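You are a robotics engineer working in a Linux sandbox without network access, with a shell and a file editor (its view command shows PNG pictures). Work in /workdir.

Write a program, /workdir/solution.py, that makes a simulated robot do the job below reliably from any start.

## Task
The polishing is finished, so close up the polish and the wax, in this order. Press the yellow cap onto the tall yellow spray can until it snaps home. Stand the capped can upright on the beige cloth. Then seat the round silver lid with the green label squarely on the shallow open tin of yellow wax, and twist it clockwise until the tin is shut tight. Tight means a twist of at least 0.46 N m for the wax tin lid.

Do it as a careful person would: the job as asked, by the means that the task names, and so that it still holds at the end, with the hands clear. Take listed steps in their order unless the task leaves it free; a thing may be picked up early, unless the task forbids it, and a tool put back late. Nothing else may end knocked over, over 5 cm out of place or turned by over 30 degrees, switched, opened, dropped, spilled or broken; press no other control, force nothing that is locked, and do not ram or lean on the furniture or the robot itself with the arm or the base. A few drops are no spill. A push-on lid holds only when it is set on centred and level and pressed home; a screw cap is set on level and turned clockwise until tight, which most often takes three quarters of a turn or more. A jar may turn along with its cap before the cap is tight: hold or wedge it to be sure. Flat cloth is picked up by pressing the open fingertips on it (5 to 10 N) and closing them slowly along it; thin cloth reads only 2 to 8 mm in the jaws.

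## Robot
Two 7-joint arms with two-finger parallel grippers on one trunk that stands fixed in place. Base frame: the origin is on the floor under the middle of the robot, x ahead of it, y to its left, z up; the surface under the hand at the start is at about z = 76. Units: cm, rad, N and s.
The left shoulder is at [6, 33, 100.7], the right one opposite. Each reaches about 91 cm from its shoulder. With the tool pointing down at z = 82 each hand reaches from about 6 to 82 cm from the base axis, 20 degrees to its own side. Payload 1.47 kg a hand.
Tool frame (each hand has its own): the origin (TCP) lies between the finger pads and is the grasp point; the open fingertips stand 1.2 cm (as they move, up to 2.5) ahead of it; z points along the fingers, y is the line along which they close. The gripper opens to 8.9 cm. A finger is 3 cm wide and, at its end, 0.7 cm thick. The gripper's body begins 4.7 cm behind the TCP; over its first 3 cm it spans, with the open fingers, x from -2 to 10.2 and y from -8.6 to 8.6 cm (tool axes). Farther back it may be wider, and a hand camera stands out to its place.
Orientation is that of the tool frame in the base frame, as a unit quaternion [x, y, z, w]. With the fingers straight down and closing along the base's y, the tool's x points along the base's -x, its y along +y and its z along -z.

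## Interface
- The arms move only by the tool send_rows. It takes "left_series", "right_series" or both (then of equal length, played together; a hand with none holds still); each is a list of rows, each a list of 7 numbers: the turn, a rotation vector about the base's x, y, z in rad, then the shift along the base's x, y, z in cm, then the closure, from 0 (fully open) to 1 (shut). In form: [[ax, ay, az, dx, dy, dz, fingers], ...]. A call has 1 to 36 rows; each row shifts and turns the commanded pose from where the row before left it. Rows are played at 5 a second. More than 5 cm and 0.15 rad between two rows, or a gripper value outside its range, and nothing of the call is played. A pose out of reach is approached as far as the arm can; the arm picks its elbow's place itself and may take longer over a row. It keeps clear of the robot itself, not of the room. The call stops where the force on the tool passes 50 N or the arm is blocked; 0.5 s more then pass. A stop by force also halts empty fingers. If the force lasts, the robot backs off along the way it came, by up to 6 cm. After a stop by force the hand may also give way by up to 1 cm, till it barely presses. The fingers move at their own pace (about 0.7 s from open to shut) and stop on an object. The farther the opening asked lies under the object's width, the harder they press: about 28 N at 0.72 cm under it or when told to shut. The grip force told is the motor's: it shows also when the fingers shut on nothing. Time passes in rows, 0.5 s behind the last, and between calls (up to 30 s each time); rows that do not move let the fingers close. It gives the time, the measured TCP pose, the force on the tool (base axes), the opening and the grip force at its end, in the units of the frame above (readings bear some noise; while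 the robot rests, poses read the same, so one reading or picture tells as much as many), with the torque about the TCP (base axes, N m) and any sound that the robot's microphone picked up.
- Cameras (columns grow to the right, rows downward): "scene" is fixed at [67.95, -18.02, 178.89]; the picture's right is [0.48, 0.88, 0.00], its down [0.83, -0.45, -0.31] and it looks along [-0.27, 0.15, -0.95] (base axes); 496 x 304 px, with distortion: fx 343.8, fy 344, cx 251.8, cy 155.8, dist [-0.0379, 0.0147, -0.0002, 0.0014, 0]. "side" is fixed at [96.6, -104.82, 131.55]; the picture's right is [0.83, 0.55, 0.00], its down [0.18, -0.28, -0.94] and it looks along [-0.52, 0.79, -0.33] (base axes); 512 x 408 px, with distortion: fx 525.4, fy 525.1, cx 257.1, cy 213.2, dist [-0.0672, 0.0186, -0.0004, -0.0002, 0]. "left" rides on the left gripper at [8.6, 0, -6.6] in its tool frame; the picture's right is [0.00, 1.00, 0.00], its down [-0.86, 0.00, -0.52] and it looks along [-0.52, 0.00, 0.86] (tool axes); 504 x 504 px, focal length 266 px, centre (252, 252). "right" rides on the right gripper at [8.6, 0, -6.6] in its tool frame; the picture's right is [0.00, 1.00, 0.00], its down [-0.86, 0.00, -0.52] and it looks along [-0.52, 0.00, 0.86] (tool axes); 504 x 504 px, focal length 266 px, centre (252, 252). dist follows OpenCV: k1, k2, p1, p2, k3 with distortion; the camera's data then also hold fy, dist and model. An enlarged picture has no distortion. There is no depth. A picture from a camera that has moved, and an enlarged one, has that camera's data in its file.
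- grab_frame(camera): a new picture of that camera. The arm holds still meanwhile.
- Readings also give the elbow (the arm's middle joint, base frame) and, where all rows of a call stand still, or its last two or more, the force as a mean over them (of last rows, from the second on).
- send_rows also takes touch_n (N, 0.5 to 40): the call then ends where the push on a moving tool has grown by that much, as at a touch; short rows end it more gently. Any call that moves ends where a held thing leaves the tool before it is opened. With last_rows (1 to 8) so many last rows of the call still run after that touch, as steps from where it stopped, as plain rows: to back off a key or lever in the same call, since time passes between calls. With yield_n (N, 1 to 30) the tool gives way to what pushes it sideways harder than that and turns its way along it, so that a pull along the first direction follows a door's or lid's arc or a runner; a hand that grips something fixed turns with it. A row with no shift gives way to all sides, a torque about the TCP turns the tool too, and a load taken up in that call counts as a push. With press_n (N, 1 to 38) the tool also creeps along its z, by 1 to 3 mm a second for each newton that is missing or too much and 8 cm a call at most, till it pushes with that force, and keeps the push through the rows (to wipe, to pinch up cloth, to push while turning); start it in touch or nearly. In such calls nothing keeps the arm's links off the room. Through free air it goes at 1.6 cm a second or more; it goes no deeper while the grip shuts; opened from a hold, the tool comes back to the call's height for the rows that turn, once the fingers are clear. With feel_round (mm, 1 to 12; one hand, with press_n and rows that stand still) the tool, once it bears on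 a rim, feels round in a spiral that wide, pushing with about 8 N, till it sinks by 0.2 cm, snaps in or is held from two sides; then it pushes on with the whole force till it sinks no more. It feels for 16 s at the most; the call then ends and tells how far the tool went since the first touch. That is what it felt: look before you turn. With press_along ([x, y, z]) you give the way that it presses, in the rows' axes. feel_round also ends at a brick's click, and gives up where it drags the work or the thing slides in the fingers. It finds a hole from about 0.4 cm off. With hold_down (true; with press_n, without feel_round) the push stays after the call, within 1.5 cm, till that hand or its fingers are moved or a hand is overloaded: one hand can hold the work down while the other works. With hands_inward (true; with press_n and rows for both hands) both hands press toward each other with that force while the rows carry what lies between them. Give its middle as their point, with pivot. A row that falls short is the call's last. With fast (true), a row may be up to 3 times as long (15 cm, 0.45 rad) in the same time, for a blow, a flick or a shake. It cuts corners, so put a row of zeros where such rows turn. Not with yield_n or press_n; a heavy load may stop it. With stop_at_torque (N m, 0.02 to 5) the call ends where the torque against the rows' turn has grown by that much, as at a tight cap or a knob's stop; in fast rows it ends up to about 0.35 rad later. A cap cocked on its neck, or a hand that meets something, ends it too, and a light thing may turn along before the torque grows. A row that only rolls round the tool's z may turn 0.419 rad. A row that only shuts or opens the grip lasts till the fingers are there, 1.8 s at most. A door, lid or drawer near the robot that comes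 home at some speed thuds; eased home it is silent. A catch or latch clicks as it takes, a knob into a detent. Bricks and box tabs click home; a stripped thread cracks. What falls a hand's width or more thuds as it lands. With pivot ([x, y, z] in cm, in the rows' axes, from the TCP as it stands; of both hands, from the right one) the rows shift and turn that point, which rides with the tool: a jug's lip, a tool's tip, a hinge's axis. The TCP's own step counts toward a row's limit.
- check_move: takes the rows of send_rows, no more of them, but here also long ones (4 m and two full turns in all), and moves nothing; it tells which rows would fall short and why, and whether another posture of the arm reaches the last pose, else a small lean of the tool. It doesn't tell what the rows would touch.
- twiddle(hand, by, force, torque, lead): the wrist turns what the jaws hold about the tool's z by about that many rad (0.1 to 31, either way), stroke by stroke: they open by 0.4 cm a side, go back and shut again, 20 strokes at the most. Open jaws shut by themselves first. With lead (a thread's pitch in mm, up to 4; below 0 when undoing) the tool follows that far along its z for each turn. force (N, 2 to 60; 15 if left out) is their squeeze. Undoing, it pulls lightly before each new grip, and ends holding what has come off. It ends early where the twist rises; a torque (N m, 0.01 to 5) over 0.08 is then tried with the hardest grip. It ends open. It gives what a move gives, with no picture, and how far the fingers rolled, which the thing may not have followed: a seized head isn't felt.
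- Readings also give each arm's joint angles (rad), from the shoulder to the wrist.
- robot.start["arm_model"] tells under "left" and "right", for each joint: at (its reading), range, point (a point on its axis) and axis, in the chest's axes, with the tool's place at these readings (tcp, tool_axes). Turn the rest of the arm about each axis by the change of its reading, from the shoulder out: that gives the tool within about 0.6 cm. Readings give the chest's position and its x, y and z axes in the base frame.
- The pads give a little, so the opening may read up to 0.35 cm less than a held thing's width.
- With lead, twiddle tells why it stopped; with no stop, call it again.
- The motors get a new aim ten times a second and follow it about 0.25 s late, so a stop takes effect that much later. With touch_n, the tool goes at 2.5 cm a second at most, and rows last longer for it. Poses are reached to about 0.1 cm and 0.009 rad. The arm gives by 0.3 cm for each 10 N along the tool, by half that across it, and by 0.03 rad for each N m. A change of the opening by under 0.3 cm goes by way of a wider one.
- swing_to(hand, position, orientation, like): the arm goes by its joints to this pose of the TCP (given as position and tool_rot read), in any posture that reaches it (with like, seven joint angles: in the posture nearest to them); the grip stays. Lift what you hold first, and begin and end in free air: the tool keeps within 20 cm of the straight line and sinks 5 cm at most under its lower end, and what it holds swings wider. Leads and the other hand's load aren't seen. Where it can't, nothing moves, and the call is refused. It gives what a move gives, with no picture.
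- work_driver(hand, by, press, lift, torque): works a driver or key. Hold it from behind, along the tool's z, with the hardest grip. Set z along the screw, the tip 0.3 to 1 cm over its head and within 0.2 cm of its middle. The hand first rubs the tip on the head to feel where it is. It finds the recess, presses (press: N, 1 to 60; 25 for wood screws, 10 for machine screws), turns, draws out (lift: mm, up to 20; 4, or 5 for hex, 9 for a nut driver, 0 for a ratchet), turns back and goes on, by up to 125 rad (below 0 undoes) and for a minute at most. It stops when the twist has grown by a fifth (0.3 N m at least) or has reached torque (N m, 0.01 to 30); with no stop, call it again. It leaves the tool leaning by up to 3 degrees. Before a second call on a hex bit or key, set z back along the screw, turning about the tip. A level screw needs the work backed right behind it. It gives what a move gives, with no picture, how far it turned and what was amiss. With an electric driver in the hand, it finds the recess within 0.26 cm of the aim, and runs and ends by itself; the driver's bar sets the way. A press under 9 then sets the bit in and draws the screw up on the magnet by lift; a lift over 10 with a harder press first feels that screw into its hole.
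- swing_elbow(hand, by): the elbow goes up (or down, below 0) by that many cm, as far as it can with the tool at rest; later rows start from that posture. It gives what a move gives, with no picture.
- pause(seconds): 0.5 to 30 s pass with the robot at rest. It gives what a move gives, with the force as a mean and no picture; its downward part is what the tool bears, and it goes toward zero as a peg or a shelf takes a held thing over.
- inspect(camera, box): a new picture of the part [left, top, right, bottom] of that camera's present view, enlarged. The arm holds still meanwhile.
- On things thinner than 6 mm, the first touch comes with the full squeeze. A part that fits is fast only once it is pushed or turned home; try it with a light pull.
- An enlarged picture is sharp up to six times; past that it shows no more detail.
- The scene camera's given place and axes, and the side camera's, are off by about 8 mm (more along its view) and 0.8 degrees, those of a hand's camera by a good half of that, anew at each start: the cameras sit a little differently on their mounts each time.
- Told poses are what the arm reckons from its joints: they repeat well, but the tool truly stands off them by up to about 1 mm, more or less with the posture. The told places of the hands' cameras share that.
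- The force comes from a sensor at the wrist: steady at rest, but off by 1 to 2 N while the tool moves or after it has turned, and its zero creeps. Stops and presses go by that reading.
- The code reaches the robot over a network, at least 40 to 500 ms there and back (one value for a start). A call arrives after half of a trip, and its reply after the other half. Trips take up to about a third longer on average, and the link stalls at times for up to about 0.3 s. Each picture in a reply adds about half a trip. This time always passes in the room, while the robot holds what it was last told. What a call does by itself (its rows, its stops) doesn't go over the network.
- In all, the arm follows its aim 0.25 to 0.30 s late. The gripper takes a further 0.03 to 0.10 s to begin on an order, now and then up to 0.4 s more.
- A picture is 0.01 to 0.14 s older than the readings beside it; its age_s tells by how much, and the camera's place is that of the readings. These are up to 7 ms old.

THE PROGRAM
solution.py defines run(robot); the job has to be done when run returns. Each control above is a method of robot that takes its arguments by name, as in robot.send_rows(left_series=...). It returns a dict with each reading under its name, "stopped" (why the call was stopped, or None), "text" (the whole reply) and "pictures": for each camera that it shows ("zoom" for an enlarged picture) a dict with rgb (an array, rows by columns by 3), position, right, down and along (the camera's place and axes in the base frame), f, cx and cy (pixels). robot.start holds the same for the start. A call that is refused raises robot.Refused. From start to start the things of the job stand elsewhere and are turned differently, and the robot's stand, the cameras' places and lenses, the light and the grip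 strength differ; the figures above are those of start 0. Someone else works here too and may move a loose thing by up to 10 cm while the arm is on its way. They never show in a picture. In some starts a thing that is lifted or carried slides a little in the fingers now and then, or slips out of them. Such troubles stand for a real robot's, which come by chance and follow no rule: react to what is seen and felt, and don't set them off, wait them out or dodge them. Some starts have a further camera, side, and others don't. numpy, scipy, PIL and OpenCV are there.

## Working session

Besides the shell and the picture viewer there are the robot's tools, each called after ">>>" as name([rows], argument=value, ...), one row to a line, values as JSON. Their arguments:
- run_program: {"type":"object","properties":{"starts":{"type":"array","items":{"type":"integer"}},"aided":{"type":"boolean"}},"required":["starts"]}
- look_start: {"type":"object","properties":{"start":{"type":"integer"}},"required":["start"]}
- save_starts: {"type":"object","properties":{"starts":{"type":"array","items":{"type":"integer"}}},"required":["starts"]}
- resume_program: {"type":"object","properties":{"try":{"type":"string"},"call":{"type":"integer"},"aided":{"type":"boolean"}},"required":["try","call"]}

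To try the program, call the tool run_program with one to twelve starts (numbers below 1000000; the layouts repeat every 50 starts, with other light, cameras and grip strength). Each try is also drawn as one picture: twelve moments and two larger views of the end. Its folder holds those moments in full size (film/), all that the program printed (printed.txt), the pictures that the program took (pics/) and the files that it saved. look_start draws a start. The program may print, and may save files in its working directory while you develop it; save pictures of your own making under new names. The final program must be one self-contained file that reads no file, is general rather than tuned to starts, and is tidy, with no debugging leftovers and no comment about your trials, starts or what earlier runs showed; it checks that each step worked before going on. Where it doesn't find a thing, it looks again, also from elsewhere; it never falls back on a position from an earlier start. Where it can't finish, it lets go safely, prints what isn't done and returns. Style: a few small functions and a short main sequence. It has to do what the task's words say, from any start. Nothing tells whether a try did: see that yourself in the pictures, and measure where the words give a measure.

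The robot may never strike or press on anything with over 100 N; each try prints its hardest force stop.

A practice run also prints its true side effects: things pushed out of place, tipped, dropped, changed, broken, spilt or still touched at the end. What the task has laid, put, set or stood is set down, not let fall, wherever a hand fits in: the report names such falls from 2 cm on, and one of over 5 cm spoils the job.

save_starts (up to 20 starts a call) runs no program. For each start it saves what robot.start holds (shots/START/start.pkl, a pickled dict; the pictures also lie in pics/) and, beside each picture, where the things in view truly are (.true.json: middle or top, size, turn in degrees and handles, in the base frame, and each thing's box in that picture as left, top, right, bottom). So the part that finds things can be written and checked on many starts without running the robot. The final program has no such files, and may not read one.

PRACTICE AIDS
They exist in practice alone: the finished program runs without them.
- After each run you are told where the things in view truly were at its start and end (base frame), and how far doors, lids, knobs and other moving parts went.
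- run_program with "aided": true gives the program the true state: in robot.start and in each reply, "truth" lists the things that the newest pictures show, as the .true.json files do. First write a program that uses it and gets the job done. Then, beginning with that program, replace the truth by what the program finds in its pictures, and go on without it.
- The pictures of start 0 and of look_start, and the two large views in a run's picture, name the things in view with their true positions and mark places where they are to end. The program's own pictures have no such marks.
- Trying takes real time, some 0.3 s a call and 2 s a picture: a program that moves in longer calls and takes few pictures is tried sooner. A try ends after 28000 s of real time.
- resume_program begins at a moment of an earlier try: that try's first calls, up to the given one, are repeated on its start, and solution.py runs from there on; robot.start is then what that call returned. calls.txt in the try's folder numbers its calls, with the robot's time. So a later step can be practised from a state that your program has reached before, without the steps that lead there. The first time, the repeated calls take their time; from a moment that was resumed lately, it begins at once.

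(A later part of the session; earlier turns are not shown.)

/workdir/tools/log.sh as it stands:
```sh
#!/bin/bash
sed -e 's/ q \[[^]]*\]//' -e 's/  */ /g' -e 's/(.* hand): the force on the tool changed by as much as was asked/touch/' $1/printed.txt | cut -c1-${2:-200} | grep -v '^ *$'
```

```bash
cd /workdir && cat > tools/l.sh <<'E'
#!/bin/bash
# l.sh run [width]: numbered, without motion lines that carry no remark
grep -n '' runs/$1/printed.txt | sed -e 's/ q \[[^]]*\]//' -e 's/  */ /g' -e 's/\[ /[/g' -e 's/(.* hand): the force on the tool changed by as much as was asked/touch/' | grep -v ':\s*$' | grep -E -v '^[0-9]+: [lr] .* w [0-9.]+ [0-9.-]+( [a-z_]+=[0-9.]+)*$' | cut -c1-${2:-170}
E
cat > tools/r.sh <<'E'
#!/bin/bash
# r.sh run from to [width]
grep -n '' runs/$1/printed.txt | sed -n "$2,$3p" | sed -e 's/ q \[[^]]*\]//' -e 's/  */ /g' -e 's/\[ /[/g' -e 's/(.* hand): the force on the tool changed by as much as was asked/touch/' | cut -c1-${4:-170}
E
bash tools/l.sh 011_start0 | head -40; echo; bash tools/l.sh 011_start9 | head -40
```

```text
15:# examine p9 True [0.98] wax tin [42.7 -7.72 77.1 ] tilt 0.0 ERR [-0. -0.02 0. ] true tilt 0
22:# examine p14 True [0.53] tin lid [44.96 2.98 83.59] tilt 0.4 ERR [-0.04 -0.02 0.09] true tilt 0
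23:# survey yellow cap [41.28 -24.77 78.6 ] tilt 0.0 ERR [0.28 0.23 0. ] true tilt 0; spray can [41.47 26.09 85.75] tilt 0.0 ERR [0.37 0.59 0.05] true tilt 0 mount [-0.22
30:# examine p19 True [0.46] spray can [41.1 25.49 85.75] tilt 0.0 ERR [0. -0.01 0.05] true tilt 0
34:# spot p20 True [0.46] spray can [41.06 25.48 85.75] tilt 0.0 ERR [-0.04 -0.02 0.05] true tilt 0
38:# free_spot [36. 21.]
41:# check_grasp p21 [0.6] [-1.14 -0. 8.03 0. 0. -1. ] spray can [36.76 21.66 85.58] tilt 0.5 ERR [-0.04 -0.04 -0.22] true tilt 1
43: l 108.6 [35.26 20.22 93.71 0.8 0.01 0. ] f [0.1 0.3 -1.4] t [-0.02 -0.03 0. ] w 5.64 28.2 touch_n=5 stopped in row 2 touch
52:# examine p26 False [0.06] spray can [44.54 -22.81 78.85] tilt 90.0 [-0.96 -0.27 0. ] ERR [7.84 -44.51 -6.85] true tilt 0
60:# examine p32 False [0.02] spray can [32.91 22.93 78.85] tilt 90.0 [0.94 -0.34 0. ] ERR [-3.79 1.23 -6.85] true tilt 0
68:# examine p37 True [0.38] spray can [36.63 21.69 85.75] tilt 0.0 ERR [-0.07 -0.01 0.05] true tilt 0
75:# examine p42 True [0.79] yellow cap [40.96 -25.03 78.6 ] tilt 0.0 ERR [-0.04 -0.03 0. ] true tilt 0
79:# spot p43 True [0.79] yellow cap [40.97 -25.11 78.6 ] tilt 0.0 ERR [-0.03 -0.11 0. ] true tilt 0
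83: r 233.7 [41.09 -25.2 100.22 -0.8 -0. 0. ] f [-0.3 0. -0.5] t [0. -0.03 0. ] w 4.59 0.0 heard: thud
84:cap_the_can: the yellow cap slipped out of the fingers
97:# examine p48 False [0.04] spray can [44.14 -19.68 78.85] tilt 90.0 [-0.73 -0.69 0. ] ERR [7.44 -41.38 -6.85] true tilt 0
107:# examine p55 True [0.33] spray can [36.61 21.68 85.75] tilt 0.0 ERR [-0.09 -0.02 0.05] true tilt 0
114:# examine p60 True [0.76] yellow cap [40.84 -24.99 78.6 ] tilt 0.0 ERR [-0.06 0.01 0. ] true tilt 0
118:# spot p61 True [0.76] yellow cap [40.85 -25.06 78.6 ] tilt 0.0 ERR [-0.05 -0.06 0. ] true tilt 0
123: r 344.7 [39.64 -11.53 100.17 -0.8 -0. -0. ] f [-0.1 1.5 -0.4] t [-0.18 -0.02 0. ] w 0.0 20.4 heard: thud, thud stopped in row 9 (right hand): the held thing left the
124:cap_the_can: the yellow cap slipped out of the fingers
135:# examine p66 True [0.37] spray can [36.59 21.69 85.75] tilt 0.0 ERR [-0.11 -0.01 0.05] true tilt 0
142:# examine p71 False [0.13] yellow cap [36.76 22.04 78.6 ] tilt 0.0 ERR [-3.94 47.14 -21.5 ] true tilt 0
152:# examine p77 False [0.14] yellow cap [37. 22.7 78.85] tilt 90.0 [0.35 0.94 0. ] ERR [-3.7 47.8 -21.25] true tilt 0
167:# examine p87 False [0.15] yellow cap [36.47 22.16 78.85] tilt 90.0 [-0.75 -0.66 0. ] ERR [-4.23 47.26 -21.25] true tilt 0
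173:cap_the_can: the yellow cap is nowhere to be seen
174:Not done: let go, cap the can, stand can on cloth, seat the lid, tighten the lid, let go

15:# examine p9 True [0.99] wax tin [37.04 -6.89 77.1 ] tilt 0.0 ERR [0.04 -0.09 0. ] true tilt 0
22:# examine p14 True [0.72] tin lid [45.06 7.89 83.43] tilt 0.0 ERR [0.06 -0.11 -0.07] true tilt 0
23:# survey yellow cap [41.22 -20.19 78.6 ] tilt 0.0 ERR [0.22 -0.19 0. ] true tilt 0; spray can [37.08 26.16 85.75] tilt 0.0 ERR [0.28 -0.34 0.05] true tilt 0 mount [-0.
31:# examine p19 True [0.48] spray can [36.77 26.5 85.75] tilt 0.0 ERR [-0.03 0. 0.05] true tilt 0
35:# spot p20 True [0.48] spray can [36.96 26.53 85.75] tilt 0.0 ERR [0.16 0.03 0.05] true tilt 0
39:# free_spot [36. 18.]
42:# check_grasp p21 [0.54] [0.05 0. 5.59 -0. 0. -1. ] spray can [36.04 17.99 87.79] tilt 0.2 ERR [0.14 0.09 0.09] true tilt 0
44: l 92.5 [36.13 18.09 91.45 0.81 -0. -0. ] f [0. 0. -2.9] t [0.01 -0.02 0. ] w 5.64 28.1 touch_n=5 stopped in row 9 touch
53:# examine p26 True [0.45] spray can [36.05 17.93 85.38] tilt 0.2 ERR [0.05 -0.07 -0.32] true tilt 0
60:# examine p31 True [0.78] yellow cap [41.04 -20.07 78.6 ] tilt 0.0 ERR [0.04 -0.07 0. ] true tilt 0
64:# spot p32 True [0.78] yellow cap [41.01 -20.08 78.6 ] tilt 0.0 ERR [0.01 -0.08 0. ] true tilt 0
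70:# check_grasp p33 [0.79] [-0.03 0. 0.11 -0.01 -0. -1. ] yellow cap [36.06 17.93 99.7 ] tilt 0.0 ERR [0.06 0.03 -0. ] true tilt 0
71:# spot p33 True [0.79] spray can [36.01 17.95 85.38] tilt 0.2 ERR [0.01 -0.05 -0.32] true tilt 0
73: r 162.8 [36.01 17.98 95.19 -0.8 -0.01 0. ] f [0.2 -0.2 0.7] t [0.01 0.02 0. ] w 5.67 27.6 touch_n=4 stopped in row 18 touch
74: r 164.0 [36.01 17.98 95.19 -0.8 -0.01 0. ] f [0.1 0.2 0. ] t [-0.02 0.02 0. ] w 8.87 0.0 heard: snap
80:# find_cloth p34 [1.0] cloth [63. -28.5 76.3] tilt 0.0 ERR [1.4 -1.5 -0.5] true tilt None
87:# examine p39 True [0.53] capped can [36.03 17.91 86.8 ] tilt 0.0 ERR [0.03 -0.09 1.1 ] true tilt 0
91:# spot p40 True [0.53] capped can [36.03 17.89 86.8 ] tilt 0.0 ERR [0.03 -0.11 1.1 ] true tilt 0
97:# check_grasp p41 [0.56] [-0.02 0. 7.14 -0.01 -0. -1. ] capped can [62.85 -28.53 96.35] tilt 0.1 ERR [0.05 -0.13 0.65] true tilt 0
98:# spot p41 True [0.9] cloth [63. -28.5 76.3] tilt 0.0 ERR [1.4 -1.5 -0.5] true tilt None
101:stand_can_on_cloth: nothing was felt under the capped can
102:# free_spot [50. -31.]
105:# check_grasp p42 [0.65] [0.04 -0. 7.13 -0.01 -0. -1. ] capped can [49.96 -30.94 93.79] tilt 0.3 ERR [0.06 -0.14 0.69] true tilt 0
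107: r 232.3 [49.97 -30.96 93.57 -0.8 -0.01 0. ] f [0.4 -0.4 -3.1] t [0.05 0.04 0. ] w 5.74 23.7 touch_n=5 stopped in row 27 touch
117:# find_cloth p43 [1.0] cloth [62.5 -28. 76.3] tilt 0.0 ERR [0.9 -1. -0.3] true tilt None
124:# examine p48 True [0.42] capped can [49.95 -31.01 86.8 ] tilt 0.0 ERR [0.05 -0.11 1.1 ] true tilt 0
128:# spot p49 True [0.42] capped can [49.89 -30.95 86.8 ] tilt 0.0 ERR [-0.01 -0.05 1.1 ] true tilt 0
134:# check_grasp p50 [0.51] [-0.3 0. 7.48 -0. 0. -1. ] capped can [62.83 -28.23 92.97] tilt 0.2 ERR [0.23 -0.23 0.37] true tilt 0
135:# spot p50 True [1.0] cloth [62.5 -28. 76.3] tilt 0.0 ERR [0.9 -1. -0.3] true tilt None
138:stand_can_on_cloth: nothing was felt under the capped can
139:# free_spot [50. -31.]
142:# check_grasp p51 [0.65] [0.05 -0. 7.02 -0. 0. -1. ] capped can [49.72 -30.84 94.19] tilt 0.3 ERR [0.02 -0.04 0.79] true tilt 1
144: r 296.0 [50.04 -31.11 93.61 -0.81 0. -0. ] f [-0.2 -0.3 -2.3] t [0.03 0.01 0. ] w 5.67 26.9 touch_n=5 stopped in row 29 touch
154:# find_cloth p52 [1.0] cloth [63. -28. 76.3] tilt 0.0 ERR [1.4 -1. -0.2] true tilt None
160:# examine p57 True [0.39] capped can [49.9 -31.26 86.8 ] tilt 0.0 ERR [0. -0.16 1.1 ] true tilt 0
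164:# spot p58 True [0.39] capped can [49.84 -31.16 86.8 ] tilt 0.0 ERR [-0.06 -0.06 1.1 ] true tilt 0
170:# check_grasp p59 [0.7] [-0.1 0. 7.07 0. 0. -1. ] capped can [63.09 -28.05 93.39] tilt 0.2 ERR [-0.01 -0.15 0.69] true tilt 0
171:# spot p59 True [1.0] cloth [63. -28. 76.3] tilt 0.0 ERR [1.4 -1. -0.2] true tilt None
174:stand_can_on_cloth: nothing was felt under the capped can
175:Not done: let go, stand can on cloth, seat the lid, tighten the lid, let go
```

```bash
cd /workdir && bash tools/r.sh 011_start0 35 44;  bash tools/r.sh 011_start0 80 83; bash tools/r.sh 011_start0 119 123; echo; bash tools/r.sh 011_start9 92 100; echo; bash tools/log.sh runs/010_start0 150 | grep -B2 -A2 'look held ca[pn] ca' | head -24
```

```text
35: l 94.6 [41.06 25.44 97.67 0.8 -0. 0. ] f [0.3 0.5 0.2] t [-0.08 0.04 0.05] w 8.88 0.0
36: l 99.7 [41.01 25.43 91.38 0.8 -0. 0. ] f [-0.2 -0.3 0.3] t [0.03 -0.03 0. ] w 8.88 0.1 touch_n=4
37: l 101.7 [41.01 25.42 91.43 0.8 0. -0. ] f [-0.5 0.1 0.1] t [0. -0.05 0. ] w 5.68 28.3
38:# free_spot [36. 21.]
39: l 103.0 [40.98 25.43 93.43 0.8 0. -0. ] f [-0.1 -0.1 -3. ] t [0. -0.01 0. ] w 5.68 27.6
40: l 105.2 [35.95 20.93 93.61 0.79 0.01 -0.01] f [0.5 -0.5 2.3] t [0.01 -0.01 0. ] w 5.64 27.9
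41:# check_grasp p21 [0.6] [-1.14 -0. 8.03 0. 0. -1. ] spray can [36.76 21.66 85.58] tilt 0.5 ERR [-0.04 -0.04 -0.22] true tilt 1
42: l 107.4 [35.34 20.22 93.71 0.8 0. -0.01] f [1.7 0.3 3. ] t [0.06 -0.25 0.01] w 5.64 27.8
43: l 108.6 [35.26 20.22 93.71 0.8 0.01 0. ] f [0.1 0.3 -1.4] t [-0.02 -0.03 0. ] w 5.64 28.2 touch_n=5 stopped in row 2 touch
44: l 110.1 [35.26 20.22 93.71 0.8 0.01 0. ] f [0. 0. 0.2] t [0. -0.01 -0.01] w 8.88 0.1
80: r 223.8 [41.04 -25.09 83.5 -0.8 -0. 0. ] f [0.1 0.3 -0.6] t [-0.02 0. 0. ] w 8.88 0.0
81: r 227.8 [41.02 -25.14 78.81 -0.8 -0. 0. ] f [0.1 0. -0.2] t [0. 0.02 0. ] w 8.88 0.1 touch_n=4
82: r 229.9 [41.05 -25.17 78.75 -0.8 -0. 0. ] f [0. 0.1 -0.3] t [-0.01 0.01 0. ] w 5.68 28.0
83: r 233.7 [41.09 -25.2 100.22 -0.8 -0. 0. ] f [-0.3 0. -0.5] t [0. -0.03 0. ] w 4.59 0.0 heard: thud
119: r 332.4 [40.81 -25.12 83.44 -0.8 0. 0. ] f [0. 0.1 -0.2] t [-0.04 0.02 -0.01] w 8.88 0.1
120: r 336.4 [40.87 -25.1 78.8 -0.8 0. 0. ] f [-0.1 0. -0.2] t [-0.01 -0.03 0. ] w 8.88 0.1 touch_n=4
121: r 338.4 [40.89 -25.07 78.81 -0.8 -0. 0. ] f [0.1 0. -0.4] t [-0.01 0. 0. ] w 5.64 27.2
122: r 342.3 [40.85 -25.15 100.26 -0.8 -0. 0. ] f [0.2 -0.1 -0.2] t [0.01 0.02 0. ] w 5.64 28.3
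123: r 344.7 [39.64 -11.53 100.17 -0.8 -0. -0. ] f [-0.1 1.5 -0.4] t [-0.18 -0.02 0. ] w 0.0 20.4 heard: thud, thud stopped in row 9 (right hand): the held thing left the

92: r 197.5 [36.11 17.91 99.79 -0.79 -0.01 0. ] f [0.1 -0.3 0.3] t [0.04 -0.01 0. ] w 8.87 0.1
93: r 202.5 [36.09 17.98 93.37 -0.79 -0.01 -0. ] f [-0.1 -0.2 -0.1] t [0.03 -0.02 0. ] w 8.87 0.0 touch_n=4
94: r 204.3 [36.08 17.95 93.49 -0.79 -0.01 0. ] f [-0.3 -0.5 0.6] t [-0.01 0.05 0. ] w 5.77 25.9
95: r 206.3 [36.17 17.91 103.52 -0.79 -0.01 0. ] f [-0.2 -0.2 -3.6] t [0.05 -0.02 0. ] w 5.77 24.8
96: r 212.4 [62.82 -28.47 103.49 -0.8 -0.01 -0. ] f [-0.1 -0.3 -3.3] t [0. -0.01 0.01] w 5.74 23.7
97:# check_grasp p41 [0.56] [-0.02 0. 7.14 -0.01 -0. -1. ] capped can [62.85 -28.53 96.35] tilt 0.1 ERR [0.05 -0.13 0.65] true tilt 0
98:# spot p41 True [0.9] cloth [63. -28.5 76.3] tilt 0.0 ERR [1.4 -1.5 -0.5] true tilt None
99: r 213.9 [63.01 -28.46 103.47 -0.8 -0.01 -0. ] f [0.1 0.2 -3.1] t [-0.04 0.01 0. ] w 5.74 23.9
100: r 221.4 [63.02 -28.49 93.72 -0.8 -0.01 -0. ] f [-1.1 -0.3 4.2] t [-0.03 0.16 0. ] w 5.74 23.7 touch_n=9

l 30.8 [41.03 25.55 91.75 0.51 -0. -0.01] f [ 0.1 0.1 -0.1] tz 0.0 w 8.88 0.1
l 32.8 [41.05 25.52 91.77 0.51 -0.01 -0. ] f [ 0.3 -0.3 0. ] tz 0.0 w 5.64 27.7
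 look held can can [41.1, 25.5, 85.8] 0
l 34.6 [41.09 25.53 96.27 0.51 -0.01 -0. ] f [ 0. 0. -3.] tz -0.01 w 5.64 27.4
l 36.3 [35.89 20.01 96.27 0.51 -0.01 -0. ] f [-0.2 0.2 -2.9] tz 0.0 w 5.64 28.4
 look held can can [36.0, 20.0, 90.3] 0
l 38.8 [36.02 19.99 94.01 0.51 -0.01 -0. ] f [ 0.2 0.2 -2.8] tz 0.0 w 5.64 28.2
l 41.6 [36. 20. 91.77 0.51 -0.01 -0. ] f [ 0.1 -0.1 -2.7] tz 0.0 w 5.64 27.3 stopped in row 10 touch
--
r 83.6 [ 41.06 -25.04 78.82 -1. 0.01 -0. ] f [0.2 0.2 0.1] tz 0.01 w 8.88 0.1
r 85.6 [ 41.05 -25.05 78.82 -1. 0.01 -0. ] f [0.1 0.3 0. ] tz 0.0 w 5.61 27.5
 look held cap cap [41.0, -25.0, 78.7] 1
r 89.0 [ 41.01 -25.06 100.1 -1. 0.01 -0. ] f [ 0. -0.4 -0.3] tz 0.0 w 5.61 28.0
 look held cap cap [41.0, -24.9, 99.9] 1
r 94.9 [ 35.98 20.01 100.12 -1. 0. -0. ] f [ 0.1 0.1 -0.1] tz 0.0 w 5.61 28.3
 look held cap over can can [36.0, 20.0, 85.7] 0 cap [35.9, 20.1, 99.9] 1
```

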